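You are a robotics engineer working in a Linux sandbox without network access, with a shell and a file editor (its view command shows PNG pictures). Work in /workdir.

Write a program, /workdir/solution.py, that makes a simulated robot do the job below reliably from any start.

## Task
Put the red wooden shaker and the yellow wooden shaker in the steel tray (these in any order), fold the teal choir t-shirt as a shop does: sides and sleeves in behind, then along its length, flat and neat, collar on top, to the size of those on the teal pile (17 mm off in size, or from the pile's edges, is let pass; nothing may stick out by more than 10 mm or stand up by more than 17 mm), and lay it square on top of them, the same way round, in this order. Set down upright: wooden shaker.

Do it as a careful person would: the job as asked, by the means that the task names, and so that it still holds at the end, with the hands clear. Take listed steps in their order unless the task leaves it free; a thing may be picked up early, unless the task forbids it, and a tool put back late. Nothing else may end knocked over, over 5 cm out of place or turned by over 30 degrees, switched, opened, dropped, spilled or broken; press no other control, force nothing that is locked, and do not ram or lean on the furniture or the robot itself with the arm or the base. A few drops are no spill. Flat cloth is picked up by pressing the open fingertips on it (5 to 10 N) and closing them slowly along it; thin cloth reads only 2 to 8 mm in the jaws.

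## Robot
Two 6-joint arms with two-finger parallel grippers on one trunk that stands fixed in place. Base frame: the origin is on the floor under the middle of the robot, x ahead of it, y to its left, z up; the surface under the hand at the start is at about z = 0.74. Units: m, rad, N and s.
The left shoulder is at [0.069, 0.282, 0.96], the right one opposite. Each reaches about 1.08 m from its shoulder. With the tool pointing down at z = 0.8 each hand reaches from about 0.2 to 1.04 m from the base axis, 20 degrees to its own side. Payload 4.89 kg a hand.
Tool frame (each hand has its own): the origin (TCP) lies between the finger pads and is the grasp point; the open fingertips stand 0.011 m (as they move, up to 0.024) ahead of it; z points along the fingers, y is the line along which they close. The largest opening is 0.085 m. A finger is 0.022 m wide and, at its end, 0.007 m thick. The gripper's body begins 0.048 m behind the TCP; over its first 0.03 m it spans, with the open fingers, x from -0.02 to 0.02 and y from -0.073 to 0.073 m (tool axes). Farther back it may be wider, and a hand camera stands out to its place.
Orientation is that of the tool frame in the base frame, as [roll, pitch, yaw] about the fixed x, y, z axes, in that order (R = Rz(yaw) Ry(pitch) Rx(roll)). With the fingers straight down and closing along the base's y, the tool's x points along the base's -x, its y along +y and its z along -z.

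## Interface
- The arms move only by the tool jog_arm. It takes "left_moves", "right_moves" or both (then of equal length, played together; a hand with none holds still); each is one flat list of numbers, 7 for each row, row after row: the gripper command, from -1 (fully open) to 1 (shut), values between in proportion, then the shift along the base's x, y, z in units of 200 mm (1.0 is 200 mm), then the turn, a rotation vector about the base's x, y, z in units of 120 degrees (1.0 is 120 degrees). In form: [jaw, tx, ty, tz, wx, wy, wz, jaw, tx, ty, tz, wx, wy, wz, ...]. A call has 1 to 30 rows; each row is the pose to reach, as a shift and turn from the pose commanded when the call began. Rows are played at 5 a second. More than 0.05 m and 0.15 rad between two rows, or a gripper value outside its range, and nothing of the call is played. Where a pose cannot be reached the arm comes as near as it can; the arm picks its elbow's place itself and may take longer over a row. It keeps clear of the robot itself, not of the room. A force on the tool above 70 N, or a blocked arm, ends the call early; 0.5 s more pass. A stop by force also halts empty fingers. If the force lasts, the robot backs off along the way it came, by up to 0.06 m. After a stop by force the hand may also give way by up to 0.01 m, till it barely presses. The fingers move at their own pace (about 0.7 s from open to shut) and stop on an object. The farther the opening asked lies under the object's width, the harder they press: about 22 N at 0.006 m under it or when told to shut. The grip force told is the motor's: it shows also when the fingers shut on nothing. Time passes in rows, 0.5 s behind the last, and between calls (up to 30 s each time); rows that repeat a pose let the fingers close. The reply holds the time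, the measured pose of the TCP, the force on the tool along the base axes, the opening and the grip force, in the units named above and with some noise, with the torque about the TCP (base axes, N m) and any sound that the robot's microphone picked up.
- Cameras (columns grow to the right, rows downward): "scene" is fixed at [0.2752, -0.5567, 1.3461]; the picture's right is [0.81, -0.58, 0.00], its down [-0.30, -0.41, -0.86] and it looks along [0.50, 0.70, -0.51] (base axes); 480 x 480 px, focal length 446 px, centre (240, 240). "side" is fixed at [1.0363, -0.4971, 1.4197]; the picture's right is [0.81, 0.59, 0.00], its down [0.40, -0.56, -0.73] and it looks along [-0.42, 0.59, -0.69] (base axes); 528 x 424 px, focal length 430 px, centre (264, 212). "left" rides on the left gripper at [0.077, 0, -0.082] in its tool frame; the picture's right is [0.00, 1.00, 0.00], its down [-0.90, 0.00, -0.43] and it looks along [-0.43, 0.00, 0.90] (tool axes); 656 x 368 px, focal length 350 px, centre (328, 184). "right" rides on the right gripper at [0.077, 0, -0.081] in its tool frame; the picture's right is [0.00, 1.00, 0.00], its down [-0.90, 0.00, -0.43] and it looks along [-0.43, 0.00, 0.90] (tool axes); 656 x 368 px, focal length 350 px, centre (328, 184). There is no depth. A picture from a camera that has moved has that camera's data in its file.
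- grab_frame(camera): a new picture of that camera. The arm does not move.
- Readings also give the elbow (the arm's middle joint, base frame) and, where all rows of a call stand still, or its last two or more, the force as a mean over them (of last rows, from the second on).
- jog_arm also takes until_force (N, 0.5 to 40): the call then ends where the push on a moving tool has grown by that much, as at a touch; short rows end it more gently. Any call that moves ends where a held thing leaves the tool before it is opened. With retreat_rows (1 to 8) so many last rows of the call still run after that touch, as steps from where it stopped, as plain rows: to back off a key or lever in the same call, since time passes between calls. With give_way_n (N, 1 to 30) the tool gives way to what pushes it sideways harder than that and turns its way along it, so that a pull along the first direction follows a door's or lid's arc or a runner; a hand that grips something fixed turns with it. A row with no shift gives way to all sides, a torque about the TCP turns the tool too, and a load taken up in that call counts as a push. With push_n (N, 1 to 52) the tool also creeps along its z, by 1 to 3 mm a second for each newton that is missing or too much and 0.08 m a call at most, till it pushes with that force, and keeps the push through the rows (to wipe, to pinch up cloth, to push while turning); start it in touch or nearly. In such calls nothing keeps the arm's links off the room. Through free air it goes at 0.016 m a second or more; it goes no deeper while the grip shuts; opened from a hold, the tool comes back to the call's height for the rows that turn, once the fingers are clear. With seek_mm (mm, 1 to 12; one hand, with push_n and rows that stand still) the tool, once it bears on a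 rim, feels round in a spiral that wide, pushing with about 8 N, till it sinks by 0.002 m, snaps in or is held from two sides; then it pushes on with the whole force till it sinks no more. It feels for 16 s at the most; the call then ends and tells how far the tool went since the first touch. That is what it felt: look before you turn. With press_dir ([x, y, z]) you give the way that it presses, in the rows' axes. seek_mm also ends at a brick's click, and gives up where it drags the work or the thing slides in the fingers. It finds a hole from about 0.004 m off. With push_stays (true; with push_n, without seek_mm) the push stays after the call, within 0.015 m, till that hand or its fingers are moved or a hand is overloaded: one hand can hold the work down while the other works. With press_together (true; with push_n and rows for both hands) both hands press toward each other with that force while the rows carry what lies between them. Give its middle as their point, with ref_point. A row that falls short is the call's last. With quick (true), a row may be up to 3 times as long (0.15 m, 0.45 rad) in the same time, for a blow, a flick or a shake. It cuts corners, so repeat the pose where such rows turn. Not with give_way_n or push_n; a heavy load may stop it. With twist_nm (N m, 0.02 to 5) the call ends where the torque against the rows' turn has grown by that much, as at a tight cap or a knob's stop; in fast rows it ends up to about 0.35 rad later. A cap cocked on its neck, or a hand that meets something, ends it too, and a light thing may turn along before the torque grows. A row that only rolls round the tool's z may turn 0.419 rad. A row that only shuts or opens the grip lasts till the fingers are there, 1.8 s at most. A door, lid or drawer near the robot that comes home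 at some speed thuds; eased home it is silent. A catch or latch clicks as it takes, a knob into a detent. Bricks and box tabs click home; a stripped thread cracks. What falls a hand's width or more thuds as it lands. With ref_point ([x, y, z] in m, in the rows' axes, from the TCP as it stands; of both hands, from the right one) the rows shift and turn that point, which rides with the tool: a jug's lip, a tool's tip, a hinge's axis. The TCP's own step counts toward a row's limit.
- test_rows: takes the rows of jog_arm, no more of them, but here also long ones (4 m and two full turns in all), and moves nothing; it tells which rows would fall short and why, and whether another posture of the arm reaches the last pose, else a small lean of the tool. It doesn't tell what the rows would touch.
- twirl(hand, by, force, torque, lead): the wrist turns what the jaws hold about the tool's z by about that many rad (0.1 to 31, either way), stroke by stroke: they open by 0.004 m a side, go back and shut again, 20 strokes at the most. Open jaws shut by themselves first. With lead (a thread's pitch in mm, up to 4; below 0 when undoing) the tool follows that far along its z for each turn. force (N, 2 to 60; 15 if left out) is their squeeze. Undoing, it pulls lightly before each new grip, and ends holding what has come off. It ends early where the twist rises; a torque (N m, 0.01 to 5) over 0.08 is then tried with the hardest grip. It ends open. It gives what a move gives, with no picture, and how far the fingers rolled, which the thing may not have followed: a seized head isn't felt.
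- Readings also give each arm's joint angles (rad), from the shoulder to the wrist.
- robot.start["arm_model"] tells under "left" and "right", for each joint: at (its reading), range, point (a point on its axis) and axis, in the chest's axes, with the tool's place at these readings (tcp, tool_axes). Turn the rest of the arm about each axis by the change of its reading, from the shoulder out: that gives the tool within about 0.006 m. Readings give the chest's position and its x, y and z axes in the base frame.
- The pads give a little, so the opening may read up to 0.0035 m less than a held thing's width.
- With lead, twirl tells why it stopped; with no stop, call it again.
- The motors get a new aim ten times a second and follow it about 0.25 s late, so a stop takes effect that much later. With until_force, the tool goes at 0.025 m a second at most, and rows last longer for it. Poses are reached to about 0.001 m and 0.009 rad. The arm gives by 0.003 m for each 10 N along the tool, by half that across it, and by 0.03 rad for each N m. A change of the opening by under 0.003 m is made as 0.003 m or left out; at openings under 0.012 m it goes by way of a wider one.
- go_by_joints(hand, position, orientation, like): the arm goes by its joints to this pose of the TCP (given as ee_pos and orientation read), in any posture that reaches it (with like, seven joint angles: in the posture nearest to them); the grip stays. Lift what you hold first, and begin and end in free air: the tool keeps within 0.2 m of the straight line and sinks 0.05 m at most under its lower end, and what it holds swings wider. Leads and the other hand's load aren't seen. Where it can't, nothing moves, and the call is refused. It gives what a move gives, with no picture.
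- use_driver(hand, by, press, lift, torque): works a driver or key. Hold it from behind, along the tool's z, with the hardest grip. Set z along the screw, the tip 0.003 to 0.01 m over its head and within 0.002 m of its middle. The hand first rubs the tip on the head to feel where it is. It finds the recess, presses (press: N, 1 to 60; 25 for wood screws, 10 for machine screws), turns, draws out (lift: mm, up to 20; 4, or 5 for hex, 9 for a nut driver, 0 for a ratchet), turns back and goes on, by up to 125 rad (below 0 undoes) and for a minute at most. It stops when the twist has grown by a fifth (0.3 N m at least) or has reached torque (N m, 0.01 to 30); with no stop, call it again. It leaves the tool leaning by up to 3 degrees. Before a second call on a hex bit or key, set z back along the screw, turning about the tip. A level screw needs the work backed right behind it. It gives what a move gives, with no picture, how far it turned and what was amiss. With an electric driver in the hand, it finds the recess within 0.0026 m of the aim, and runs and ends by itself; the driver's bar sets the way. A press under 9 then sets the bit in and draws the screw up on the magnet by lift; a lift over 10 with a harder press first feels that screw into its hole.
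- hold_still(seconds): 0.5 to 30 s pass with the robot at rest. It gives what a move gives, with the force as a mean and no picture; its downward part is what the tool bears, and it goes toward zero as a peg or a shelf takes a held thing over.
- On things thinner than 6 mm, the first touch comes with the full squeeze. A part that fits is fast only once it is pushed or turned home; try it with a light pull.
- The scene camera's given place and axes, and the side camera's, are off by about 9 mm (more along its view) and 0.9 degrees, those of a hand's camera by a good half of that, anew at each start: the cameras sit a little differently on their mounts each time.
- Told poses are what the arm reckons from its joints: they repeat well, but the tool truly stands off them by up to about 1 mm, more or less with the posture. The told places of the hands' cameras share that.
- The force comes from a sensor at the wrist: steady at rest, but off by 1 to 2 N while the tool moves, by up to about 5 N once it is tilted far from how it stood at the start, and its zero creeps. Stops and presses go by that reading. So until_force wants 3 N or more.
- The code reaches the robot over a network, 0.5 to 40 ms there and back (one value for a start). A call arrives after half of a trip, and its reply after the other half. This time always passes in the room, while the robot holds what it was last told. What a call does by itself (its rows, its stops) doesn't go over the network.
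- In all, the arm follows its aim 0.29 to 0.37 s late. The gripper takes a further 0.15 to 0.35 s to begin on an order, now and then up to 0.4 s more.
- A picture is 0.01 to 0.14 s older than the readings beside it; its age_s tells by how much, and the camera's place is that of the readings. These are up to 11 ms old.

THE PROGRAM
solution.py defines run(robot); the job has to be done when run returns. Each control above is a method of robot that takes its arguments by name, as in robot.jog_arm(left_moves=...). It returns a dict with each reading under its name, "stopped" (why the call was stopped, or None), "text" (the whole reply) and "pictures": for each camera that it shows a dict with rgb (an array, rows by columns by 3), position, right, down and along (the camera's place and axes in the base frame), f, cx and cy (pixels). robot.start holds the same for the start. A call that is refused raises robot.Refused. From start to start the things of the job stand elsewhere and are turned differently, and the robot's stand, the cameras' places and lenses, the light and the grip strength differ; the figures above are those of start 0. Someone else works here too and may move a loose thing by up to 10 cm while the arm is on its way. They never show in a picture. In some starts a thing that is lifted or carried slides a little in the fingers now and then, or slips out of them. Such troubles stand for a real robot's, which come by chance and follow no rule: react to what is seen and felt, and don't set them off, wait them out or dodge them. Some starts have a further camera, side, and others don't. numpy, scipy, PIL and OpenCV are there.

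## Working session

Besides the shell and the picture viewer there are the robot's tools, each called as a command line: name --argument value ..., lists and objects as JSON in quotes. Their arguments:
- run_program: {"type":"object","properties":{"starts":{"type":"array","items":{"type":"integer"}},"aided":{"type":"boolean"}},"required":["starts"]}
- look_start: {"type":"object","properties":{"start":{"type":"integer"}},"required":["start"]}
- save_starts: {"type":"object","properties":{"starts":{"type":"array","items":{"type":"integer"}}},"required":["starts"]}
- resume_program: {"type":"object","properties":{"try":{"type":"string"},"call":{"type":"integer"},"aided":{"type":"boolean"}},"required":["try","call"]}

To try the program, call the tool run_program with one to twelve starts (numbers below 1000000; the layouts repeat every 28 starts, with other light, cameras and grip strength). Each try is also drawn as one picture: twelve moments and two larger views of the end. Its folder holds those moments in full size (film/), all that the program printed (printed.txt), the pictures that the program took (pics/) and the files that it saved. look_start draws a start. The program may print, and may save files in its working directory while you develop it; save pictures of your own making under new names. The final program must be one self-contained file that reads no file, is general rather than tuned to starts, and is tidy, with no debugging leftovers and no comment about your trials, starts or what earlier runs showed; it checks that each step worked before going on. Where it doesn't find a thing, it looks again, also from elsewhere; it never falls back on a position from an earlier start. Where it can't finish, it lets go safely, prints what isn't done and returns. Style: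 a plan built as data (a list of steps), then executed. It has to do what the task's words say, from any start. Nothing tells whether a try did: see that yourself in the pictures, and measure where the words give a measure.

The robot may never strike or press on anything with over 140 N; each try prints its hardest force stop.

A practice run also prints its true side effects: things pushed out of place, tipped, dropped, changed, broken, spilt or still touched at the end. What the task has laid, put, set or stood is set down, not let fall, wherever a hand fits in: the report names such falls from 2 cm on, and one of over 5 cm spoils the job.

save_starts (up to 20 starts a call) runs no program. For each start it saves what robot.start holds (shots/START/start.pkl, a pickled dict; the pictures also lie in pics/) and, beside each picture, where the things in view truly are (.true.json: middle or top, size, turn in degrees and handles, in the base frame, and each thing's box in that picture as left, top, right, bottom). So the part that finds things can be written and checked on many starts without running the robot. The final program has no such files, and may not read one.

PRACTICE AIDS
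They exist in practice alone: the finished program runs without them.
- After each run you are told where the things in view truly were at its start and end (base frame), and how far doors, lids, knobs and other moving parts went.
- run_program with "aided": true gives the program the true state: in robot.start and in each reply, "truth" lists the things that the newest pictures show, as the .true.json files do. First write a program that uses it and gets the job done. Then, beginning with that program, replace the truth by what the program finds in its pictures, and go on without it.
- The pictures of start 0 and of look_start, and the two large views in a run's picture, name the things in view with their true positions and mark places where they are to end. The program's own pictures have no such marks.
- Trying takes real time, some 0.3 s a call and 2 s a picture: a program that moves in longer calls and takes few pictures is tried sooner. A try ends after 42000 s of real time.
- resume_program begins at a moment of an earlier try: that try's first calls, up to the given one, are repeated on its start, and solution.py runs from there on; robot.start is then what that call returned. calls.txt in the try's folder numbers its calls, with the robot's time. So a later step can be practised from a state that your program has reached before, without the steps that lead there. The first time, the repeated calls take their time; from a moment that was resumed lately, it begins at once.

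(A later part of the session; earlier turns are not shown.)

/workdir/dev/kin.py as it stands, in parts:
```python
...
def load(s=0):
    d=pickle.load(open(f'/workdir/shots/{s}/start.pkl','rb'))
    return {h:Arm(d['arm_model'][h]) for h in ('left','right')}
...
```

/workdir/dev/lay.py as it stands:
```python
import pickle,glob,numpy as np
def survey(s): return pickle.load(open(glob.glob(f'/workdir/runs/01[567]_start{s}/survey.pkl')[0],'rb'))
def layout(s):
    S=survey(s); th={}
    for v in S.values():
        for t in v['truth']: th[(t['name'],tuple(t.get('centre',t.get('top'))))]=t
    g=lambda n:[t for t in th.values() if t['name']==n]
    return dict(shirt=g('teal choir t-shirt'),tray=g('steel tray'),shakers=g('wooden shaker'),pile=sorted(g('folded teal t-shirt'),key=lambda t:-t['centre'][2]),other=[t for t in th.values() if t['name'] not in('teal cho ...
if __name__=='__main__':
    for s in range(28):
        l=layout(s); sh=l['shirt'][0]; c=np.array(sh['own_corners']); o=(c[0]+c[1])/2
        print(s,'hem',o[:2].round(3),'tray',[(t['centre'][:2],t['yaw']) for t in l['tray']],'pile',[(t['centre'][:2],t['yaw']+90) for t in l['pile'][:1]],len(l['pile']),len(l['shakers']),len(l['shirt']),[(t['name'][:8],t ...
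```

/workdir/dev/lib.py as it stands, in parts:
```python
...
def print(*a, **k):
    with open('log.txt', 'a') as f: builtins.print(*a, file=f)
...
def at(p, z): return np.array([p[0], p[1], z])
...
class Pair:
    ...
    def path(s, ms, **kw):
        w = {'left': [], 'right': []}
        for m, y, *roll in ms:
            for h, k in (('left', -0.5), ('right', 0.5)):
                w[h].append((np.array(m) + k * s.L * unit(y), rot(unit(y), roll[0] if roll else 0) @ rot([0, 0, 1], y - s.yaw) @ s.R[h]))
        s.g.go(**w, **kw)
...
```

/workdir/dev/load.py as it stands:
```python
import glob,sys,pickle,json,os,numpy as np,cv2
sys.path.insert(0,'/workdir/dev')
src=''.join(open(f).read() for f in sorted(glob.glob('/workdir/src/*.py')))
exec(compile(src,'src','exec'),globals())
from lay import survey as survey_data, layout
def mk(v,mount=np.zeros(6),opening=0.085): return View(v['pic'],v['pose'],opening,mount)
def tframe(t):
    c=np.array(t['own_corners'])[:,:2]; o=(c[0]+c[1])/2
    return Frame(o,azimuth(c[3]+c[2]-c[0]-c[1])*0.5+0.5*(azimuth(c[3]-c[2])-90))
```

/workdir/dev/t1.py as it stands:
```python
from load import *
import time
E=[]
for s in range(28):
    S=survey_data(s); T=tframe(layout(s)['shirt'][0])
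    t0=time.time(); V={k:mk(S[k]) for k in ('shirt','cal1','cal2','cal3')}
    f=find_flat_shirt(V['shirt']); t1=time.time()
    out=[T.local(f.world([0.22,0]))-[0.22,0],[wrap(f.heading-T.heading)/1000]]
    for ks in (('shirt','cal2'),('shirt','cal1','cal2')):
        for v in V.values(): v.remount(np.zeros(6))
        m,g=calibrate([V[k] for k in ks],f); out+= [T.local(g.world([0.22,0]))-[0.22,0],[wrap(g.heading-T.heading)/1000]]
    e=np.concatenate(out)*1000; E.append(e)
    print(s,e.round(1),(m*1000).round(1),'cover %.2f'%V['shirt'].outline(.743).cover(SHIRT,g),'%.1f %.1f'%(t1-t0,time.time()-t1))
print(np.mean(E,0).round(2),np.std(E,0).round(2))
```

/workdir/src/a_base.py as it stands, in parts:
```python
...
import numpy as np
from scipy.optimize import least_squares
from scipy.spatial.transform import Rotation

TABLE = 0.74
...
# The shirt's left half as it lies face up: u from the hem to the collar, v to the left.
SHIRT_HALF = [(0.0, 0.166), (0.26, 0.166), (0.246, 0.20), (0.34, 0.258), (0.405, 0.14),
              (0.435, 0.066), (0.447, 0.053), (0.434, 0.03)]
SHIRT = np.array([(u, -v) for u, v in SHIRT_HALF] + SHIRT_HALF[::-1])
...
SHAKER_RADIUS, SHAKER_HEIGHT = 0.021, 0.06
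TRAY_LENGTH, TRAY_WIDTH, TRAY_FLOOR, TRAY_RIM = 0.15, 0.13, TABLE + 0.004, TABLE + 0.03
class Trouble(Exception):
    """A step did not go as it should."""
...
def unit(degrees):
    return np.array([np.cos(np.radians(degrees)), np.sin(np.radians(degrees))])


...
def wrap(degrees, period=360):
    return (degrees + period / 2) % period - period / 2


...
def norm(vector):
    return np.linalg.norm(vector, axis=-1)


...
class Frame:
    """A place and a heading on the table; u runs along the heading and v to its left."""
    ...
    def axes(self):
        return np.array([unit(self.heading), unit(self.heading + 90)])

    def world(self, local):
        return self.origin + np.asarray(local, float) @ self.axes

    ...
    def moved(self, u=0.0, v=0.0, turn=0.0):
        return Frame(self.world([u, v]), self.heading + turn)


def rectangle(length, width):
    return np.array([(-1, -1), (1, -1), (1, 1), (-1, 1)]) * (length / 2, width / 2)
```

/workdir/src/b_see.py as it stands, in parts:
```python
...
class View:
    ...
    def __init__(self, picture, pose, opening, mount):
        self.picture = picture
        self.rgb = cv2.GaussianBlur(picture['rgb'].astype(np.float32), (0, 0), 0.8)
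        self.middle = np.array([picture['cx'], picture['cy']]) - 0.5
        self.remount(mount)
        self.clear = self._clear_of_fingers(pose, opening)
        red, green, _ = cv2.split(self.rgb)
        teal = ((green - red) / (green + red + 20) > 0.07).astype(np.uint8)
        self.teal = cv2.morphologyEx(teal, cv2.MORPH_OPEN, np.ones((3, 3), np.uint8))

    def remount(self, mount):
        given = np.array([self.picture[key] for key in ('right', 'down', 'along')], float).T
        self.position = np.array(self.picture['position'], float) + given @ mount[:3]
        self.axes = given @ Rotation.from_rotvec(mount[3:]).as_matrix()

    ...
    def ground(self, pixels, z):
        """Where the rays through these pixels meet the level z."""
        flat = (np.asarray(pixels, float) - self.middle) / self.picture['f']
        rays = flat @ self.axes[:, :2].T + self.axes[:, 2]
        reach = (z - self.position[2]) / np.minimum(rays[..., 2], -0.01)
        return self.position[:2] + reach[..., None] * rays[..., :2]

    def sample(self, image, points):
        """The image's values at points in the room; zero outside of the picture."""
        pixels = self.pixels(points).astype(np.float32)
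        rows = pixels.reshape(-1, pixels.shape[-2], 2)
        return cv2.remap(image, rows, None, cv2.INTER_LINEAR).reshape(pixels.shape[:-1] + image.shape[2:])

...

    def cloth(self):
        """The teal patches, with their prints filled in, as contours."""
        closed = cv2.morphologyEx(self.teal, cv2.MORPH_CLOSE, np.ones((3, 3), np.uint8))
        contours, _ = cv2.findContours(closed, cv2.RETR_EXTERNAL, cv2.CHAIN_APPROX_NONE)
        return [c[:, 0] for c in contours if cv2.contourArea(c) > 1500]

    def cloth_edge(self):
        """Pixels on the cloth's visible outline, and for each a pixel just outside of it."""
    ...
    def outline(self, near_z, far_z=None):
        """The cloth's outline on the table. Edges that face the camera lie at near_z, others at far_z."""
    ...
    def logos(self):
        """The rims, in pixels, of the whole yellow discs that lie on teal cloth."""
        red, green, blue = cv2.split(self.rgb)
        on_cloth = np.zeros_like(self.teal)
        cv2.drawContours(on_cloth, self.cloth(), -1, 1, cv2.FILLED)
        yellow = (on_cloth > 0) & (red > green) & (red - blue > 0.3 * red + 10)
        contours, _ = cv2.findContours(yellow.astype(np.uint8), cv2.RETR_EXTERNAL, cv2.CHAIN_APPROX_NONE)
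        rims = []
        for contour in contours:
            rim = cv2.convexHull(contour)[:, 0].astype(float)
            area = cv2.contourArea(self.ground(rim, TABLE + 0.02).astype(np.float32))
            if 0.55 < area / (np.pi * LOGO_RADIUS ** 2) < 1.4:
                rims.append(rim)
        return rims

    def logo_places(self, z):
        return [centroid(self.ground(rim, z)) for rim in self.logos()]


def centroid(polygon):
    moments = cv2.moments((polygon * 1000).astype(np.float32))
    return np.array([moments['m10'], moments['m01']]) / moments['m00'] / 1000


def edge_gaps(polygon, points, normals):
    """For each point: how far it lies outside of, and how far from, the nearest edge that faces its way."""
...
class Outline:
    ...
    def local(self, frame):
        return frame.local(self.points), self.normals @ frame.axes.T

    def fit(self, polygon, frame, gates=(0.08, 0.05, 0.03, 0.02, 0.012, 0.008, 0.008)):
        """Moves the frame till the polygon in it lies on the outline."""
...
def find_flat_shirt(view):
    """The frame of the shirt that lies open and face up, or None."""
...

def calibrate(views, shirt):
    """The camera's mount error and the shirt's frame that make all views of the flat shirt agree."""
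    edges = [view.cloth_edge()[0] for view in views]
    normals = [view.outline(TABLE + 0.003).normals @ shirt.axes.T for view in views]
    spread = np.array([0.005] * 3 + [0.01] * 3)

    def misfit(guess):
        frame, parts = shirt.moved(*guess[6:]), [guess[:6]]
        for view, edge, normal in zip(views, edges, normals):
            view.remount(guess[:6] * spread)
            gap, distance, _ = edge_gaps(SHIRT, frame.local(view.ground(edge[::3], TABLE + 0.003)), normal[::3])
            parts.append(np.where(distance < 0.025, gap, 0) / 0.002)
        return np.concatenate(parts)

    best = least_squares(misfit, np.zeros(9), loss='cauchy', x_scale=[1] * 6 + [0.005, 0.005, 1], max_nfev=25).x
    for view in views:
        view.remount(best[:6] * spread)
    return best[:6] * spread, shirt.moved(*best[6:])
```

View /workdir/dev/m.png

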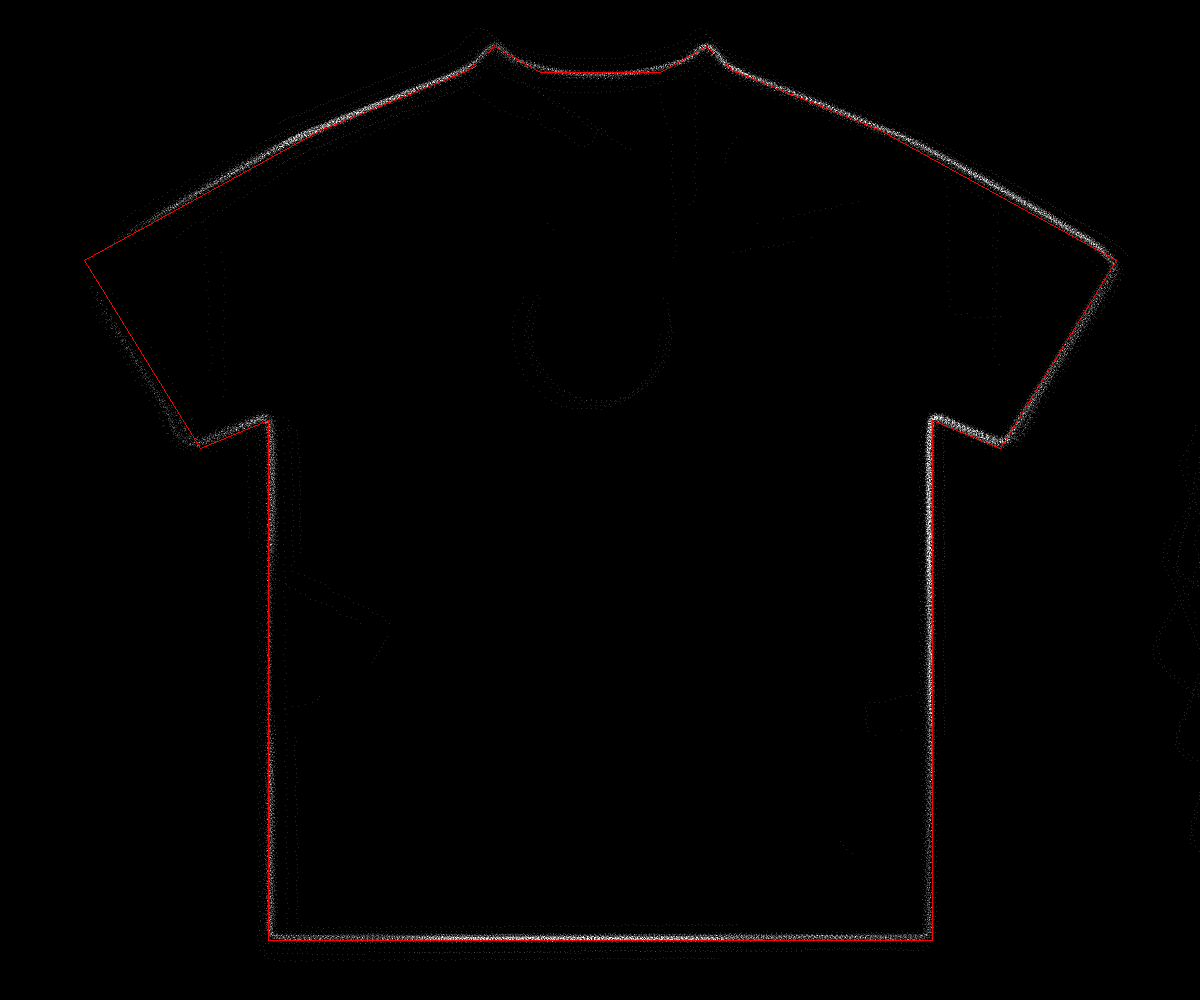

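```bash
cd /workdir; python3 - <<'E'
s=open('src/a_base.py').read()
s=s.replace("""SHIRT_HALF = [(0.0, 0.166), (0.26, 0.166), (0.246, 0.20), (0.34, 0.258), (0.405, 0.14),
              (0.435, 0.066), (0.447, 0.053), (0.434, 0.03)]""","""SHIRT_HALF = [(0.0, 0.166), (0.262, 0.166), (0.247, 0.205), (0.342, 0.261), (0.399, 0.16),
              (0.436, 0.067), (0.449, 0.053), (0.439, 0.038), (0.433, 0.012)]""")
s=s.replace("from scipy.optimize import least_squares\n","")
open('src/a_base.py','w').write(s)
s=open('src/b_see.py').read()
i=s.index('def calibrate')
s=s[:i]+'''def calibrate(views, shirt):
    """The camera's mount error and the shirt's frame that make all views of the flat shirt agree."""
    edges = [view.cloth_edge()[0] for view in views]
    normals = np.vstack([view.outline(TABLE + 0.003).normals for view in views]) @ shirt.axes.T
    spread = np.array([0.005] * 3 + [0.01] * 3 + [0.05, 0.05, 10])

    def seen(guess):
        for view in views:
            view.remount(guess[:6])
        points = np.vstack([view.ground(edge, TABLE + 0.003) for view, edge in zip(views, edges)])
        return shirt.moved(*guess[6:]).local(points)

    guess = np.zeros(9)
    for gate in (0.03, 0.03, 0.02, 0.012, 0.008, 0.006, 0.006):
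        points = seen(guess)
        gap, distance, outward = edge_gaps(SHIRT, points, normals)
        weight = np.clip(1 - (distance / gate) ** 2, 0, 1) / 0.004
        slopes = np.column_stack([np.sum((seen(guess + 0.01 * step) - points) * outward, axis=1) / 0.01
                                  for step in np.diag(spread)]) * weight[:, None]
        guess -= spread * np.linalg.solve(slopes.T @ slopes + np.eye(9), slopes.T @ (gap * weight) + guess / spread)
    seen(guess)
    return guess[:6], shirt.moved(*guess[6:])
'''
open('src/b_see.py','w').write(s)
E
cd dev; python3 t1.py
```

```text
0 [ 3.3 -0.3  0.1  0.4  0.7  0.1 -0.2 -0.3 -0.1] [-1.5  0.1  6.4  7.   2.5  5.6] cover 0.80 0.3 0.1
1 [-0.9 -0.8  0.1 -0.6  0.1  0.  -0.8 -0.5 -0.2] [ 0.8 -1.4 -6.1 -6.1 -0.9  4.9] cover 0.82 0.2 0.1
2 [ 2.5  3.8  0.2 -0.5  1.2  0.2 -0.4  0.3 -0.2] [ 0.5 -2.6  7.2  1.4 -7.   3.5] cover 0.81 0.3 0.1
3 [ 3.   0.9  0.3  0.8  1.8  0.2  0.4  0.4 -0.2] [-0.1 -0.7  2.   1.7 -0.7  8.3] cover 0.81 0.1 0.1
4 [-0.3  6.4 -0.4 -0.8  1.4 -0.3 -0.7 -0.2 -0.8] [  1.2  -3.1   6.2  -5.  -13.1   4.4] cover 0.79 0.2 0.1
5 [  1.  -10.9  -0.5   2.2   2.9  -0.1   1.3   1.2  -0.5] [ 4.3  3.1 10.6 10.5 13.3  7.6] cover 0.80 0.2 0.1
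6 [ 6.5  5.2  0.7 -0.4  2.3  0.7  0.3  1.  -0.1] [  2.3  -5.9   1.6  -1.  -11.   12.5] cover 0.79 0.1 0.1
7 [-11.   -3.3   0.5   0.6   2.1   0.7   0.6  -0.8  -0.5] [  3.8   4.4   6.  -11.6  -1.8  17.7] cover 0.83 0.2 0.1
8 [-1.8 -4.1 -0.6  0.7  0.3 -0.3  0.4 -0.6 -0.5] [ 4.5 -0.8  9.6 -5.2 -2.1 -2.3] cover 0.82 0.2 0.1
9 [-3.2  4.7  0.3 -0.   1.8  0.4  0.3  0.2 -0.3] [  1.9   1.2   9.3  -3.9 -10.9   6.8] cover 0.81 0.2 0.1
10 [ 1.1  2.9  0.  -0.1  1.   0.  -0.5 -0.3 -0.4] [ 0.2 -1.4 -3.9 -0.7 -5.7  5.8] cover 0.82 0.1 0.1
11 [ 3.6  2.1  0.2 -0.   2.1  0.3 -0.3  0.5 -0.2] [ 1.6 -2.7  7.8  2.2 -5.8  6.6] cover 0.80 0.1 0.1
12 [-1.   7.9 -0.2  0.2  2.1 -0.2 -0.   1.4 -0.6] [-2.  -1.6 -1.6 -4.9 -7.7  5.6] cover 0.82 0.2 0.1
13 [-2.   4.7  0.2  0.6  0.7  0.1  0.4 -0.3 -0.2] [-0.1 -0.8 -0.2 -5.3 -8.4  3.9] cover 0.82 0.3 0.1
14 [-1.9 -0.4  0.5  0.5  0.8  0.5  0.5 -0.5 -0.1] [ 0.4 -0.5 -3.7 -5.9 -0.6 12. ] cover 0.83 0.3 0.1
15 [-2.2  5.4  0.1  0.5  2.   0.1  0.2  0.9 -0.3] [-2.4  1.9  7.7 -1.2 -3.7  5.6] cover 0.81 0.2 0.1
16 [-3.   2.8  0.   1.1  1.1  0.1  0.3 -0.1 -0.1] [-0.6  2.3  0.2 -2.  -4.2  1.6] cover 0.82 0.3 0.1
17 [-2.3 -6.8 -0.4 -0.1 -1.4 -0.4 -1.1 -1.3 -0.2] [-0.5 -0.4  0.4 -2.6  9.9 -0.7] cover 0.83 0.3 0.1
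18 [-2.6  2.2  0.5  0.2  0.9  0.5 -0.  -0.7 -0.1] [-1.8  0.3  4.  -4.2 -1.9 10. ] cover 0.82 0.2 0.1
19 [-5.   3.1  0.7  0.2  1.6  0.6 -0.2 -1.2 -0.3] [-3.1  5.9  1.2  1.2 -2.1 16.3] cover 0.82 0.3 0.1
20 [-3.2 -5.   0.   0.   0.5  0.   0.3 -0.9 -0.6] [ 4.1  1.7 -4.4 -8.4  0.1  9.3] cover 0.83 0.1 0.1
21 [ 2.6  1.1 -0.3 -0.5 -0.  -0.2 -0.2 -1.6 -1. ] [ 0.1 -0.  -9.3 -0.9 -5.5 15.5] cover 0.82 0.3 0.1
22 [ 2.4 11.4  0.4  0.2  2.7  0.4  1.1  0.6 -0.6] [  0.4  -2.9  -0.9  -2.5 -18.4  14. ] cover 0.79 0.1 0.1
23 [ 0.6 -4.3  0.   1.2  2.1  0.1  0.4  0.5 -0.2] [0.9 4.7 6.4 7.4 6.7 5.8] cover 0.81 0.1 0.1
24 [ 2.9 -7.2 -0.4  2.   0.8 -0.4  0.8  0.  -0.3] [ 1.3  2.1 -7.4  5.7  9.4  3.6] cover 0.82 0.2 0.1
25 [ 4.2  6.6 -0.3  0.7  1.  -0.7 -1.1  1.3 -0.1] [-6.8 -3.  -9.4 -1.7  2.2 -4.8] cover 0.81 0.3 0.1
26 [-1.1 -4.9  0.4  0.7  0.6  0.4  0.4 -1.3 -0.2] [ 3.1  4.8 -6.8  3.2  0.7 11.4] cover 0.82 0.1 0.1
27 [ 5.4  0.2 -0.3 -0.1  1.5 -0.2 -0.8  0.5 -0.4] [ 1.8 -1.1 -2.2  6.8 -3.4  1.1] cover 0.81 0.3 0.1
[-0.09  0.83  0.07  0.35  1.24  0.1   0.04 -0.06 -0.33] [3.58 5.08 0.36 0.69 0.91 0.34 0.6  0.81 0.23]
```

```bash
cd /workdir; python3 - <<'E'
s=open('src/b_see.py').read()
s=s.replace("""        red, green, _ = cv2.split(self.rgb)
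        teal = ((green - red) / (green + red + 20) > 0.07).astype(np.uint8)
        self.teal = cv2.morphologyEx(teal, cv2.MORPH_OPEN, np.ones((3, 3), np.uint8))
""","""        red, green, blue = cv2.split(self.rgb)
        teal = ((green - red) / (green + red + 20) > 0.07).astype(np.uint8)
        self.teal = cv2.morphologyEx(teal, cv2.MORPH_OPEN, disc(3))
        among_teal = cv2.morphologyEx(self.teal, cv2.MORPH_CLOSE, disc(25)) > 0
        pale = (blue > 0.66 * red) & (red > 1.5 * np.median(red[self.teal > 0]) if self.teal.any() else False)
        self.lettering = among_teal & pale & (red > 0.8 * green)
""")
s=s.replace("closed = cv2.morphologyEx(self.teal, cv2.MORPH_CLOSE, np.ones((3, 3), np.uint8))","closed = cv2.morphologyEx(self.teal | self.lettering, cv2.MORPH_CLOSE, disc(5))")
s=s.replace('''def centroid(polygon):''','''def disc(size):
    return cv2.getStructuringElement(cv2.MORPH_ELLIPSE, (size, size))


def centroid(polygon):''')
open('src/b_see.py','w').write(s)
E
cd dev; cat >> load.py <<'E'
def mounts():
    f='/workdir/dev/mounts.pkl'
    if not os.path.exists(f):
        M={}
        for s in range(28):
            S=survey_data(s); V=[mk(S[k]) for k in ('shirt','cal2')]; M[s]=calibrate(V,find_flat_shirt(V[0]))[0]
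        pickle.dump(M,open(f,'wb'))
    return pickle.load(open(f,'rb'))
E
cat > t4.py <<'E'
from load import *
M=mounts(); P=[];L=[]; ims=[]
for s in range(28):
    S=survey_data(s); t=layout(s)['pile'][0]; T=Frame(np.array(t['centre'][:2]),t['yaw']+90)
    v=mk(S['pile'],M[s]); P.append(T.local(v.outline(.751,.772).points)); L+=[T.local(p) for p in v.logo_places(.782) if norm(T.local(p))<.05]
    if s%7==0:
        im=v.picture['rgb'][...,::-1].copy(); im[v.clear==0]//=2; im[v.lettering]=(255,0,255)
        for p in v.cloth_edge()[0]: cv2.circle(im,tuple(np.round(p).astype(int)),0,(0,0,255))
        ims.append(im[:300,100:500])
    b=layout(s)['pile'][1]; print(s,T.local(b['centre']).round(3),b['yaw']-t['yaw'],end=' | ')
P=np.vstack(P); print(len(L),np.mean(L,0),np.std(L,0))
res=0.0005; im=np.zeros((600,600),np.float32)
r=((0.15-P[:,0])/res).astype(int); c=((0.15-P[:,1])/res).astype(int); ok=(r>=0)&(r<600)&(c>=0)&(c<600)
np.add.at(im,(r[ok],c[ok]),1); im=cv2.cvtColor(np.clip(im*100,0,255).astype('u1'),cv2.COLOR_GRAY2BGR)
R=rectangle(.229,.189); cv2.polylines(im,[np.c_[(0.15-R[:,1])/res,(0.15-R[:,0])/res].round().astype(np.int32)],True,(0,0,255))
cv2.imwrite('m.png',np.hstack([im,np.vstack([np.hstack(ims[:2]),np.hstack(ims[2:])])]))
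E
python3 t4.py
```

```text
0 [-0.002  0.003] -3.0 | 1 [0.002 0.006] -2.0 | 2 [-0.003  0.003] -3.0 | 3 [0.001 0.009] -3.0 | 4 [-0.002 -0.   ] -2.0 | 5 [-0.005  0.008] -2.0 | 6 [0.    0.009] -2.0 | 7 [-0.004  0.005] -2.0 | 8 [-0.006  0.007] -2.0 | 9 [-0.001 -0.   ] -2.0 | 10 [-0.002  0.002] -2.0 | 11 [0.001 0.007] -2.0 | 12 [-0.002  0.001] -3.0 | 13 [-0.001  0.003] -3.0 | 14 [-0.002 -0.   ] -2.0 | 15 [-0.001  0.005] -2.0 | 16 [-0.004  0.005] -3.0 | 17 [0.001 0.005] -2.0 | 18 [-0.001 -0.001] -2.0 | 19 [-0.002  0.004] -3.0 | 20 [0.001 0.007] -3.0 | 21 [-0.002  0.   ] -2.0 | 22 [-0.004  0.005] -3.0 | 23 [-0.001  0.004] -2.0 | 24 [-0.006  0.006] -3.0 | 25 [-0.002  0.001] -3.0 | 26 [-0.     0.006] -3.0 | 27 [-0.004  0.001] -3.0 | 28 [-0.03310076  0.00387085] [0.00140523 0.00147107]
```

View /workdir/dev/m.png

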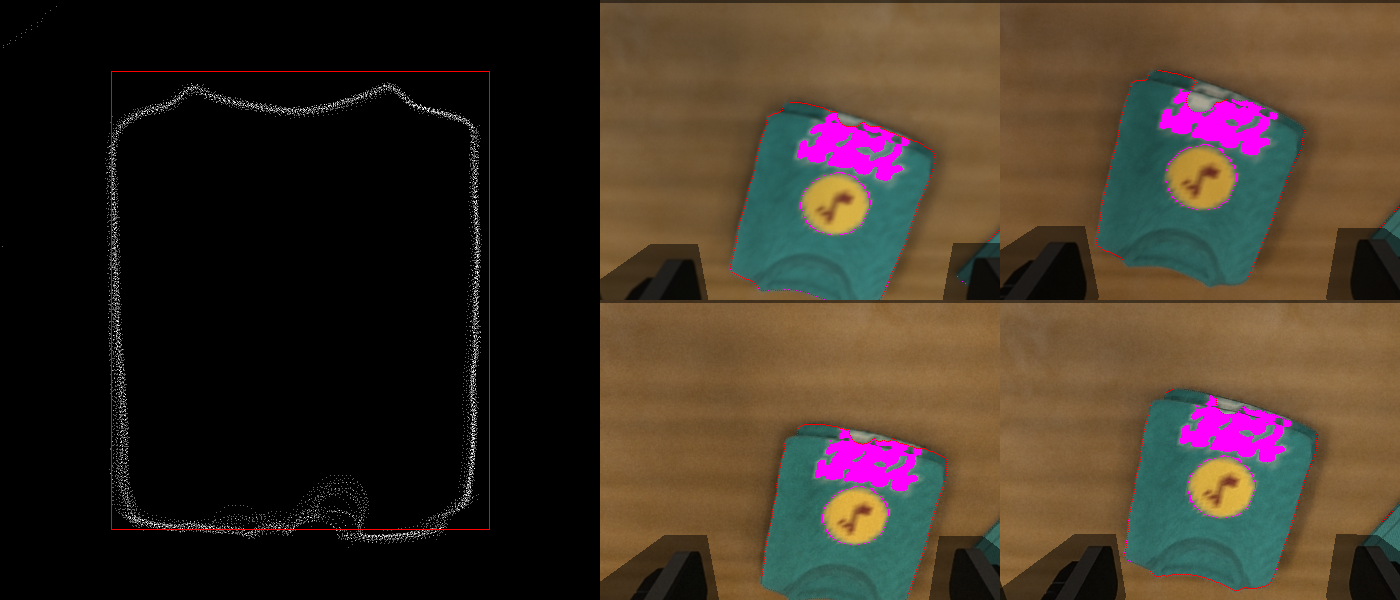

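```bash
cd /workdir
cd dev; cat > t5.py <<'E'
from load import *
D={k:[] for k in ('table','red','yellow','logo','tray','floor')}; ims=[]
for s in range(28):
    S=survey_data(s); l=layout(s)
    for k in ('tray','tray2'):
        v=mk(S[k]); lg=np.log(v.rgb+4); ch=np.stack([lg[...,0]-lg[...,1],lg[...,2]-lg[...,1],lg[...,1]],-1)
        wood=(v.clear>0)&(ch[...,0]>0.15)&(ch[...,1]<-0.2)
        ref=np.median(ch[wood],0); ch=ch-ref
        if k=='tray': print(s,ref.round(2),end='')
        if s in(0,5,12,17,22,26) and k=='tray':
            ims.append(np.hstack([v.picture['rgb'][...,::-1],*[cv2.cvtColor(np.clip(128+ch[...,i]*200,0,255).astype('u1'),cv2.COLOR_GRAY2BGR) for i in (0,1)]]))
        for t in l['shakers']:
            c=v.sample(ch,at(t['centre'],.8)+np.random.uniform(-.008,.008,(30,3))*(1,1,0)); m=np.median(c,0)
            if abs(m).max()>0: D['red' if m[0]>0.1 else 'yellow'].append(m)
        t=l['tray'][0]; F=Frame(np.array(t['centre'][:2]),t['yaw']); P=F.world(np.random.uniform(-1,1,(300,2))*(.065,.055))
        c=v.sample(ch,np.c_[P,np.full(300,.77)]); D['tray'].append(np.percentile(c,[10,50,90],axis=0)[:,:2].T.ravel())
        D['table'].append(np.percentile(ch[120:260,330:500][wood[120:260,330:500]],[10,90],axis=0).T.ravel())
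        D['floor'].append(np.median(ch[2:6,200:400].reshape(-1,3),0))
print()
for k,d in D.items():
    if d: print(k,len(d),np.percentile(d,[0,5,50,95,100],axis=0).T.round(2).tolist())
cv2.imwrite('m.png',cv2.resize(np.vstack(ims[:5]),None,fx=.7,fy=.7,interpolation=cv2.INTER_AREA))
E
python3 t5.py
```

```text
0 [ 0.3  -0.54  4.45]1 [ 0.3  -0.52  4.4 ]2 [ 0.28 -0.49  4.28]3 [ 0.29 -0.54  4.2 ]4 [ 0.32 -0.56  4.25]5 [ 0.28 -0.53  4.35]6 [ 0.3  -0.47  4.46]7 [ 0.33 -0.52  4.28]8 [ 0.34 -0.53  4.31]9 [ 0.32 -0.53  4.48]10 [ 0.35 -0.57  4.28]11 [ 0.29 -0.45  4.49]12 [ 0.3  -0.48  4.46]13 [ 0.32 -0.61  4.27]14 [ 0.32 -0.54  4.32]15 [ 0.36 -0.55  4.12]16 [ 0.28 -0.53  4.66]17 [ 0.27 -0.48  4.55]18 [ 0.27 -0.48  4.45]19 [ 0.31 -0.51  4.52]20 [ 0.28 -0.44  4.61]21 [ 0.32 -0.54  4.47]22 [ 0.34 -0.59  4.27]23 [ 0.31 -0.54  4.28]24 [ 0.33 -0.54  4.16]25 [ 0.26 -0.47  4.64]26 [ 0.35 -0.53  4.35]27 [ 0.36 -0.53  4.63]
table 56 [[-0.03, -0.03, -0.01, 0.0, 0.01], [0.01, 0.02, 0.03, 0.05, 0.05], [-0.33, -0.21, -0.13, -0.09, -0.08], [-0.03, -0.02, 0.01, 0.03, 0.04], [-0.26, -0.24, -0.12, -0.01, 0.06], [0.04, 0.06, 0.14, 0.22, 0.26]]
red 49 [[0.14, 0.32, 0.63, 0.92, 0.98], [0.18, 0.26, 0.35, 0.45, 0.48], [-0.78, -0.66, -0.25, 0.14, 0.38]]
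yellow 62 [[-0.7, -0.18, -0.13, -0.08, 0.02], [-1.28, -0.94, -0.6, 0.19, 0.4], [-1.92, -1.32, 0.66, 0.82, 0.89]]
tray 56 [[-0.3, -0.29, -0.27, -0.25, -0.24], [-0.29, -0.28, -0.26, -0.24, -0.23], [-0.27, -0.26, -0.23, 0.0, 0.02], [-0.24, 0.0, 0.28, 0.38, 0.41], [0.29, 0.31, 0.37, 0.43, 0.48], [0.33, 0.36, 0.4, 0.45, 0.5]]
floor 56 [[-0.06, -0.05, -0.02, 0.0, 0.01], [0.21, 0.21, 0.26, 0.31, 0.32], [-0.45, -0.42, -0.33, -0.2, -0.14]]
```

View /workdir/dev/m.png

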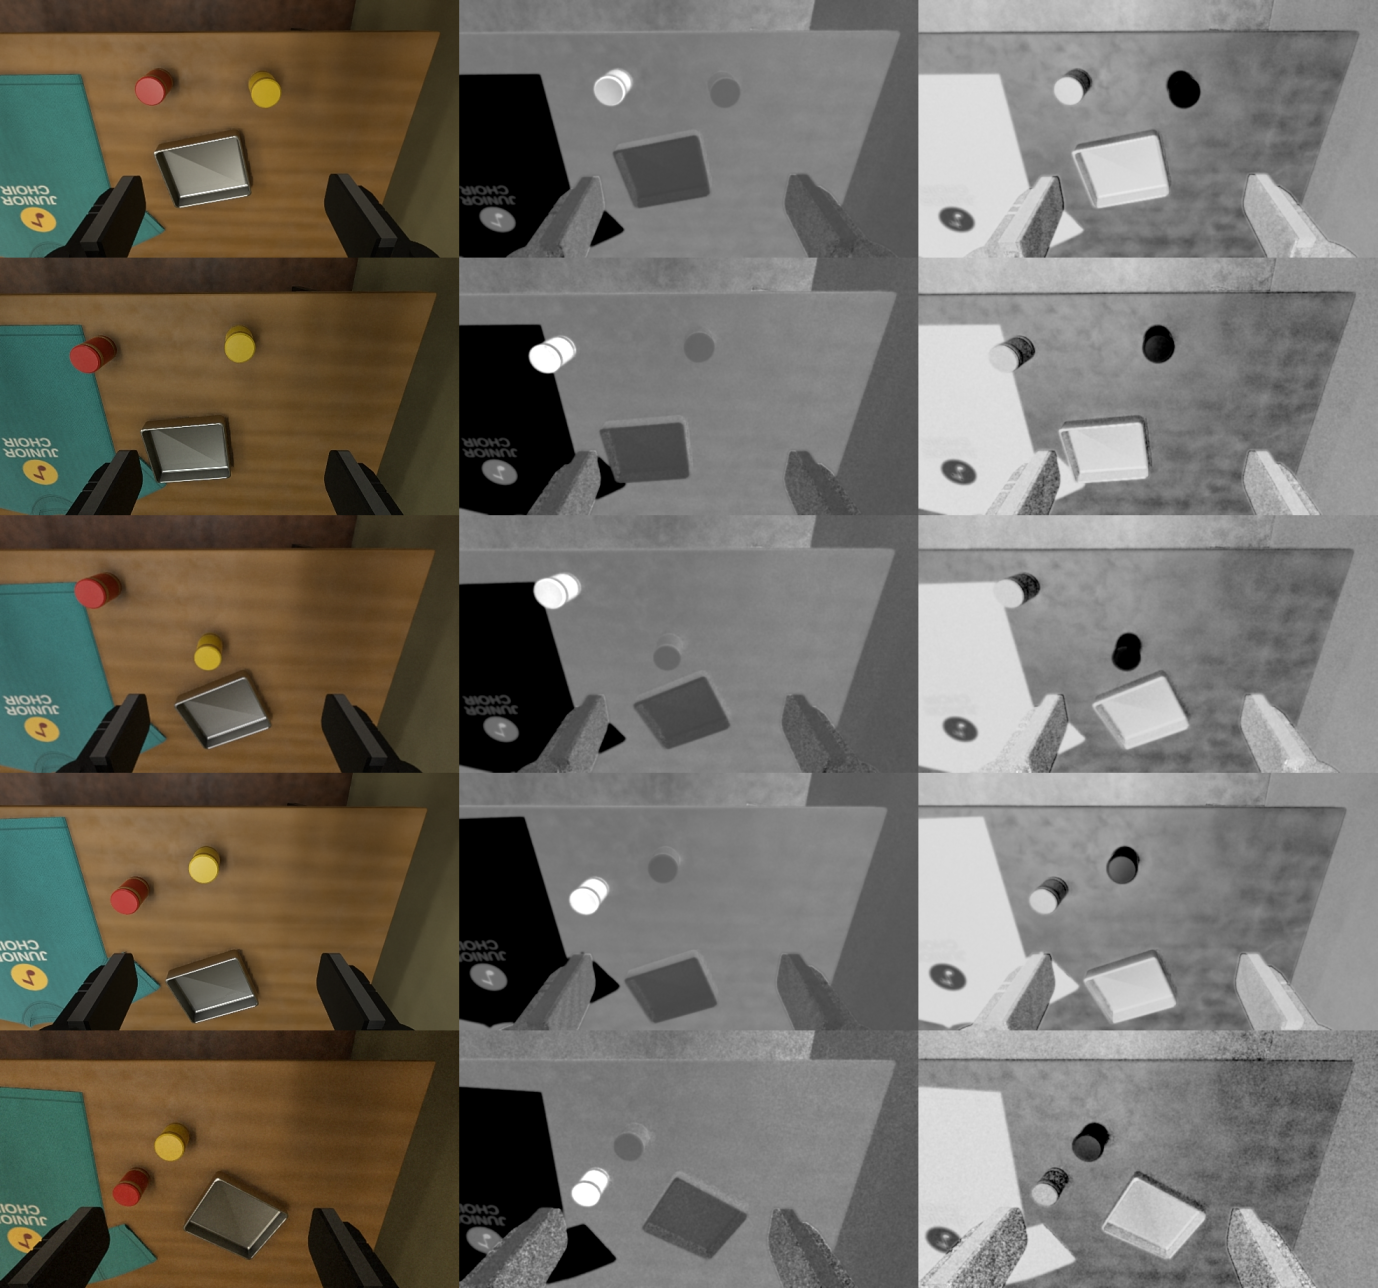

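```bash
cd /workdir; python3 - <<'E'
s=open('src/a_base.py').read()
s=s.replace("from scipy.spatial","from scipy.optimize import least_squares, minimize\nfrom scipy.spatial")
open('src/a_base.py','w').write(s)
s=open('src/b_see.py').read()
s=s.replace('''    def cloth(self):''','''    def tints(self):
        """How much redder and how much bluer than the table top each pixel is."""
        red, green, blue = cv2.split(np.log(cv2.GaussianBlur(self.rgb, (0, 0), 1.0) + 4))
        redness, blueness = red - green, blue - green
        wood = (self.clear > 0) & (abs(redness - 0.32) < 0.14) & (abs(blueness + 0.6) < 0.25)
        if wood.sum() < 500:
            raise Trouble('the table is not in view')
        return redness - np.median(redness[wood]), blueness - np.median(blueness[wood])

    def paint(self, colour):
        redness, blueness = self.tints()
        painted = redness > 0.22 if colour == 'red' else \\
            (3 * redness + blueness < -0.5) & (blueness < 0.05) & (abs(redness + 0.1) < 0.25)
        painted = cv2.morphologyEx(painted.astype(np.uint8) & self.clear, cv2.MORPH_OPEN, disc(5))
        return cv2.morphologyEx(painted, cv2.MORPH_CLOSE, disc(13))

    def cloth(self):''')
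open('src/b_see.py','w').write(s)
E
cat > src/c_things.py <<'E'


def grid(middle, half, step, z):
    """A square of points at one level; rows run along x and columns along y."""
    steps = np.arange(-half, half + step / 2, step)
    return np.stack(np.broadcast_arrays(middle[0] + steps[:, None], middle[1] + steps, z), axis=-1)


def find_table_edge(view):
    """The x at which the floor gives way to the table's near edge, or None."""
    redness, blueness = view.tints()
    points = grid(view.position[:2] + (0.12, 0), 0.2, 0.002, TABLE)
    seen = view.sample(view.clear, points) > 0
    floor = seen & (view.sample(blueness, points) > 0.13) & (view.sample(redness, points) > -0.12)
    top = seen & ~floor
    steps = [floor[row - 5:row].mean() * top[row:row + 5].mean() for row in range(5, len(points) - 5)]
    return float(points[5 + int(np.argmax(steps)), 0, 0] - 0.001) if max(steps) > 0.25 else None


def find_tray(view):
    """The frame of the tray's rim, with u along its length, or None."""
    redness, blueness = view.tints()
    steel = np.where((abs(redness + 0.28) < 0.15) & (blueness > 0.05), 1.0, -1.0).astype(np.float32)
    hidden = cv2.dilate(view.paint('red') | view.paint('yellow'), disc(5)) | (view.clear == 0)
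    steel = cv2.GaussianBlur(steel * (hidden == 0), (0, 0), 1.5)
    cells = grid((0, 0), 0.1, 0.003, 0).reshape(-1, 3)[:, :2]
    outside = (abs(cells) - (TRAY_LENGTH / 2, TRAY_WIDTH / 2)).max(axis=1)
    weights = (outside < 0) / np.sum(outside < 0) - (abs(outside - 0.01) < 0.01) / np.sum(abs(outside - 0.01) < 0.01)
    cells, weights = cells[weights != 0], weights[weights != 0]

    def mismatch(guess):
        places = Frame(guess[:2], 1000 * guess[2]).world(cells)
        return -view.sample(steel, np.column_stack([places, np.full(len(places), TRAY_RIM)]))[0:] @ weights

    points = grid(view.position[:2], 0.5, 0.005, TRAY_RIM)
    level = view.sample(steel, points)
    blobs = cv2.blur(level, (22, 22)) - 0.6 * cv2.blur(level, (44, 44))
    middle = points[np.unravel_index(blobs.argmax(), blobs.shape)][:2]
    starts = sorted((np.array([*middle, heading / 1000]) for heading in range(0, 180, 15)), key=mismatch)
    best = min((minimize(mismatch, start, method='Nelder-Mead',
                         options=dict(initial_simplex=start + np.eye(4, 3) * 0.012, xatol=2e-4, fatol=1e-3))
                for start in starts[:4]), key=lambda result: result.fun)
    return Frame(best.x[:2], wrap(1000 * best.x[2], 180)) if best.fun < -0.9 else None


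@dataclass
class Shaker:
    """Where a shaker is; the axis is its heading if it lies on its side, else None."""
    place: np.ndarray
    axis: float = None
    misfit: float = 0.0

    def rims(self):
        ring = SHAKER_RADIUS * unit(np.arange(0, 360, 15)).T
        if self.axis is None:
            return np.array([at(self.place + p, TABLE + 0.002 + z) for p in ring for z in (0, SHAKER_HEIGHT)])
        frame = Frame(self.place, self.axis)
        return np.array([at(frame.world([u * SHAKER_HEIGHT, v]), TABLE + 0.002 + SHAKER_RADIUS + z)
                         for v, z in ring for u in (-0.5, 0.5)])


def fit_shaker(sightings):
    """The standing or lying cylinder that best explains silhouettes, given as (view, pixels)."""
    ways = unit(np.arange(0, 360, 15))
    view, pixels = sightings[0]
    start = view.ground(pixels.mean(axis=0), TABLE + 0.03)

    def misfit(guess):
        rims = Shaker(guess[:2], *(1000 * guess[2:])).rims()
        return np.concatenate([((view.pixels(rims) @ ways).max(axis=0) - (pixels @ ways).max(axis=0))
                               * norm(rims[0] - view.position) / view.picture['f'] for view, pixels in sightings])

    fits = [least_squares(misfit, np.array([*start, *axis]), loss='soft_l1', f_scale=0.002, diff_step=1e-3)
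            for axis in ([], [0.03], [0.09], [0.15])]
    best = min(fits, key=lambda fit: fit.cost * (1 if len(fit.x) == 2 else 1.5))
    return Shaker(best.x[:2], *(1000 * best.x[2:]), misfit=float(np.median(abs(best.fun))))


def sight_shaker(view, colour):
    """The silhouette of the shaker of that colour, or None. The shirts' yellow logos are passed over."""
    contours, _ = cv2.findContours(view.paint(colour), cv2.RETR_EXTERNAL, cv2.CHAIN_APPROX_SIMPLE)
    around_fingers = cv2.erode(view.clear, disc(5))
    found = []
    for contour in contours:
        pixels = cv2.convexHull(contour)[:, 0]
        area = cv2.contourArea(view.ground(pixels, TABLE + 0.04).astype(np.float32))
        whole = around_fingers[pixels[:, 1], pixels[:, 0]].all()
        if whole and 0.0008 < area < 0.008 and not on_teal(view, pixels):
            found.append((fit_shaker([(view, pixels.astype(float))]).misfit, pixels.astype(float)))
    misfit, pixels = min(found, key=lambda pair: pair[0], default=(np.inf, None))
    return pixels if misfit < 0.005 else None


def on_teal(view, pixels):
    """Whether a patch is a print: as wide as the logo, and with teal nearly all round it."""
    middle = pixels.mean(axis=0)
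    ring = np.clip(middle + 1.25 * (pixels - middle), 0, np.array(view.teal.shape[::-1]) - 1).astype(int)
    width = min(cv2.minAreaRect(view.ground(pixels, TABLE + 0.01).astype(np.float32))[1])
    return view.teal[ring[:, 1], ring[:, 0]].mean() > 0.6 and width > 0.057
E
cd dev; cat > t6.py <<'E'
from load import *
import time
M=mounts()
for s in range(28):
    S=survey_data(s); l=layout(s); out=[]
    for k in ('tray','tray2','shirt'):
        v=mk(S[k],M[s] if k=='shirt' else np.zeros(6)); t0=time.time()
        xe=find_table_edge(v); T=find_tray(v); t=l['tray'][0]; t1=time.time()
        o=f"{k}: xe={xe and round(xe,3)} T="+(f"{((T.origin-t['centre'][:2])*1000).round()} {wrap(T.heading-t['yaw'],180):.0f}" if T else 'None')
        for c in ('red','yellow'):
            p=sight_shaker(v,c)
            if p is None: o+=f' {c[0]}:None'; continue
            sh=fit_shaker([(v,p)]); e=min((sh.place-t['centre'][:2] for t in l['shakers']),key=norm)
            o+=f" {c[0]}:{(e*1000).round()}{'' if sh.axis is None else 'LYING'} {sh.misfit*1000:.1f}"
        out.append(o)
    print(s,' | '.join(out).replace('.]',']').replace('. ',' '),'%.1f %.1f'%(t1-t0,time.time()-t1))
E
python3 t6.py
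```

```text
0 tray: xe=0.588 T=[ 0 -0] 0 r:[0 1] 1.6 y:[0 1] 1.2 | tray2: xe=0.589 T=[2 0] 1 r:None y:[1 0] 1.8 | shirt: xe=None T=[-3 -3] 0 r:[-1  0] 3.3 y:None 0.1 0.2
1 tray: xe=0.587 T=[ 1 -2] -1 r:[-1 -2] 1.4 y:[ 0 -1] 1.5 | tray2: xe=0.587 T=[-4 -1] -1 r:None y:None | shirt: xe=0.588 T=[-5 -3] -1 r:[-2 -1] 2.2 y:None 0.1 0.2
2 tray: xe=0.584 T=[3 2] -0 r:None y:[ 0 -3] 1.0 | tray2: xe=0.588 T=[ 1 -1] 1 r:None y:[  4 -24]LYING 1.7 | shirt: xe=0.589 T=[-6 -3] -0 r:[-0  2] 3.1 y:[-1 -1] 2.6 0.1 0.3
3 tray: xe=0.594 T=[-1  4] -0 r:[5 4] 2.5 y:[ 4 -0] 2.6 | tray2: xe=0.598 T=[-2  6] 1 r:None y:[ 4 -0] 3.0 | shirt: xe=None T=[-4 -1] 1 r:[-1  1] 3.9 y:None 0.1 0.2
4 tray: xe=0.583 T=[-4  5] 1 r:[-1  3] 1.1 y:[-2  5] 0.8 | tray2: xe=0.589 T=[-0  5] 0 r:None y:[2 3] 1.8 | shirt: xe=None T=[-3 -4] 1 r:[-0  2] 3.0 y:None 0.1 0.2
5 tray: xe=0.592 T=[9 6] -1 r:[7 4] 1.9 y:[7 6] 0.7 | tray2: xe=0.596 T=[ 8 -1] -1 r:None y:[ 8 -2] 1.9 | shirt: xe=0.591 T=[-1  0] -1 r:[2 4] 2.2 y:None 0.1 0.2
6 tray: xe=0.584 T=[-4 -4] -1 r:[-3 -3] 2.3 y:[-3 -4] 1.7 | tray2: xe=0.585 T=[-6 -2] 0 r:None y:None | shirt: xe=0.588 T=[-7 -1] 1 r:[-2  2] 2.0 y:[-6 -1] 2.1 0.1 0.3
7 tray: xe=0.589 T=[-5 -0] -0 r:[1 1] 2.3 y:[ 1 -1] 1.8 | tray2: xe=0.591 T=[-5  2] 0 r:None y:None | shirt: xe=0.59 T=[-7 -1] 1 r:[-4  0] 3.1 y:None 0.1 0.2
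8 tray: xe=0.587 T=[ 6 -3] -0 r:[ 3 -6] 1.0 y:[ 4 -0] 1.1 | tray2: xe=0.588 T=[ 1 -6] 0 r:None y:[ 3 -7] 1.7 | shirt: xe=None T=[-1 -2] -0 r:[2 2] 2.4 y:None 0.1 0.2
9 tray: xe=0.589 T=[7 2] 1 r:[ 5 -5] 1.5 y:[5 1] 0.9 | tray2: xe=0.588 T=[ 4 -5] 1 r:None y:[ 5 -7] 1.5 | shirt: xe=None T=[-6 -2] 1 r:[-2  0] 2.6 y:None 0.1 0.2
10 tray: xe=0.588 T=[-1 -4] 0 r:None y:[ 2 -5] 1.5 | tray2: xe=None T=[-6 -3] 1 r:None y:[-0 -6] 3.4 | shirt: xe=0.587 T=[-4  0] 0 r:[1 3] 3.5 y:None 0.1 0.3
11 tray: xe=0.587 T=[-2 -4] -0 r:[ 0 -3] 1.9 y:[ 1 -3] 1.6 | tray2: xe=0.589 T=[-6 -1] 0 r:None y:[-1 -2] 2.8 | shirt: xe=0.591 T=[-5 -1] -0 r:[-2  1] 3.4 y:None 0.1 0.2
12 tray: xe=0.59 T=[-0  3] 0 r:[2 6] 2.8 y:[4 3] 2.1 | tray2: xe=0.593 T=[0 2] -0 r:[ 5 -7]LYING 1.5 y:None | shirt: xe=0.59 T=[-2 -2] 0 r:[0 3] 2.1 y:[1 3] 3.2 0.1 0.4
13 tray: xe=0.58 T=[-11  11] 1 r:[-8 10] 1.6 y:[-7  9] 1.4 | tray2: xe=0.59 T=[-4 15] 1 r:None y:[-1 12] 2.5 | shirt: xe=0.587 T=[-3 -2] -0 r:[-1 -0] 1.7 y:None 0.1 0.2
14 tray: xe=0.594 T=[-9  5] -0 r:[ 1 13] 3.2 y:[4 5] 2.5 | tray2: xe=0.598 T=[-8  8] -1 r:None y:[ 6 11] 4.1 | shirt: xe=None T=[-7 -2] 0 r:[-2  0] 2.2 y:None 0.1 0.2
15 tray: xe=0.593 T=[2 2] -1 r:[4 5] 2.4 y:[6 4] 2.3 | tray2: xe=0.596 T=[3 3] -0 r:None y:[7 3] 3.7 | shirt: xe=0.59 T=[-3 -4] -1 r:[-0  3] 2.6 y:None 0.1 0.1
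16 tray: xe=0.587 T=[-6  6] -0 r:[-2  9] 2.3 y:[-1  6] 1.9 | tray2: xe=0.592 T=[-3 10] -1 r:None y:[1 8] 2.8 | shirt: xe=0.589 T=[-3 -3] 1 r:[0 0] 2.0 y:None 0.1 0.2
17 tray: xe=0.59 T=[ 4 -5] -0 r:[ 3 -5] 1.1 y:[ 3 -4] 2.0 | tray2: xe=0.589 T=[4 8] -90 r:None y:None | shirt: xe=0.589 T=[-3 -4] -3 r:[ 2 -0] 2.7 y:None 0.1 0.2
18 tray: xe=0.587 T=[-5  1] -0 r:[-1  4] 2.0 y:[-1  3] 1.2 | tray2: xe=0.591 T=[-4  3] -1 r:[0 8] 3.1 y:[0 4] 2.6 | shirt: xe=0.588 T=[-7 -2] 0 r:[-2 -1] 3.6 y:None 0.1 0.2
19 tray: xe=0.588 T=[ 5 -4] 1 r:[ 5 -5] 1.1 y:[ 5 -2] 1.1 | tray2: xe=0.589 T=[ 2 -7] -0 r:None y:[ 2 -7] 2.0 | shirt: xe=0.59 T=[-9 -3] 2 r:[-3 -1] 3.1 y:None 0.1 0.2
20 tray: xe=0.628 T=[-12   6] -1 r:[-6  8] 2.5 y:[-6  5] 2.7 | tray2: xe=0.633 T=[-10  11] -1 r:None y:None | shirt: xe=0.637 T=[-4 -3] -1 r:[ 0 -0] 2.8 y:[-0 -0] 3.9 0.1 0.4
21 tray: xe=0.588 T=[-6  0] 0 r:[-1  3] 2.4 y:[0 1] 2.0 | tray2: xe=0.592 T=[-9  4] -0 r:None y:[1 3] 3.1 | shirt: xe=0.587 T=[-4 -4] 1 r:[-0 -0] 2.2 y:None 0.1 0.2
22 tray: xe=0.583 T=[ 4 -8] -0 r:None y:[  0 -12] 1.3 | tray2: xe=None T=[ 2 -8] 0 r:None y:[ 90 402]LYING 2.9 | shirt: xe=0.589 T=[-7 -1] 2 r:[-0  3] 3.4 y:[-2  0] 2.1 0.1 0.3
23 tray: xe=0.588 T=[8 8] 1 r:None y:[7 2] 1.6 | tray2: xe=0.593 T=[7 4] 2 r:[ 6 -2] 0.6 y:None | shirt: xe=0.587 T=[-5 -0] 2 r:[-0  1] 3.4 y:[-0  2] 2.0 0.1 0.3
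24 tray: xe=0.632 T=[-1 -2] 0 r:[ 2 -3] 1.8 y:[ 2 -3] 1.3 | tray2: xe=0.635 T=[-3 -1] -0 r:None y:None | shirt: xe=0.639 T=[ 1 -1] -0 r:[3 2] 2.6 y:None 0.1 0.2
25 tray: xe=0.595 T=[ 4 -1] 0 r:None y:[ 8 -0] 3.0 | tray2: xe=0.595 T=[-1 -1] -0 r:None y:None | shirt: xe=None T=[ 0 -2] -1 r:[4 3] 2.8 y:[4 3] 3.3 0.1 0.4
26 tray: xe=0.588 T=[-2 -5] 0 r:[ 0 -5] 1.3 y:[ 1 -5] 2.1 | tray2: xe=0.587 T=[-7 -2] -1 r:None y:None | shirt: xe=0.587 T=[-7  2] 2 r:[-2  1] 2.9 y:[-3 -0] 3.5 0.1 0.5
27 tray: xe=0.588 T=[1 8] 0 r:[3 7] 1.5 y:[4 6] 2.5 | tray2: xe=0.593 T=[3 7] 0 r:None y:None | shirt: xe=0.586 T=[-2 -1] -1 r:[1 2] 2.8 y:[1 2] 2.7 0.1 0.5
```

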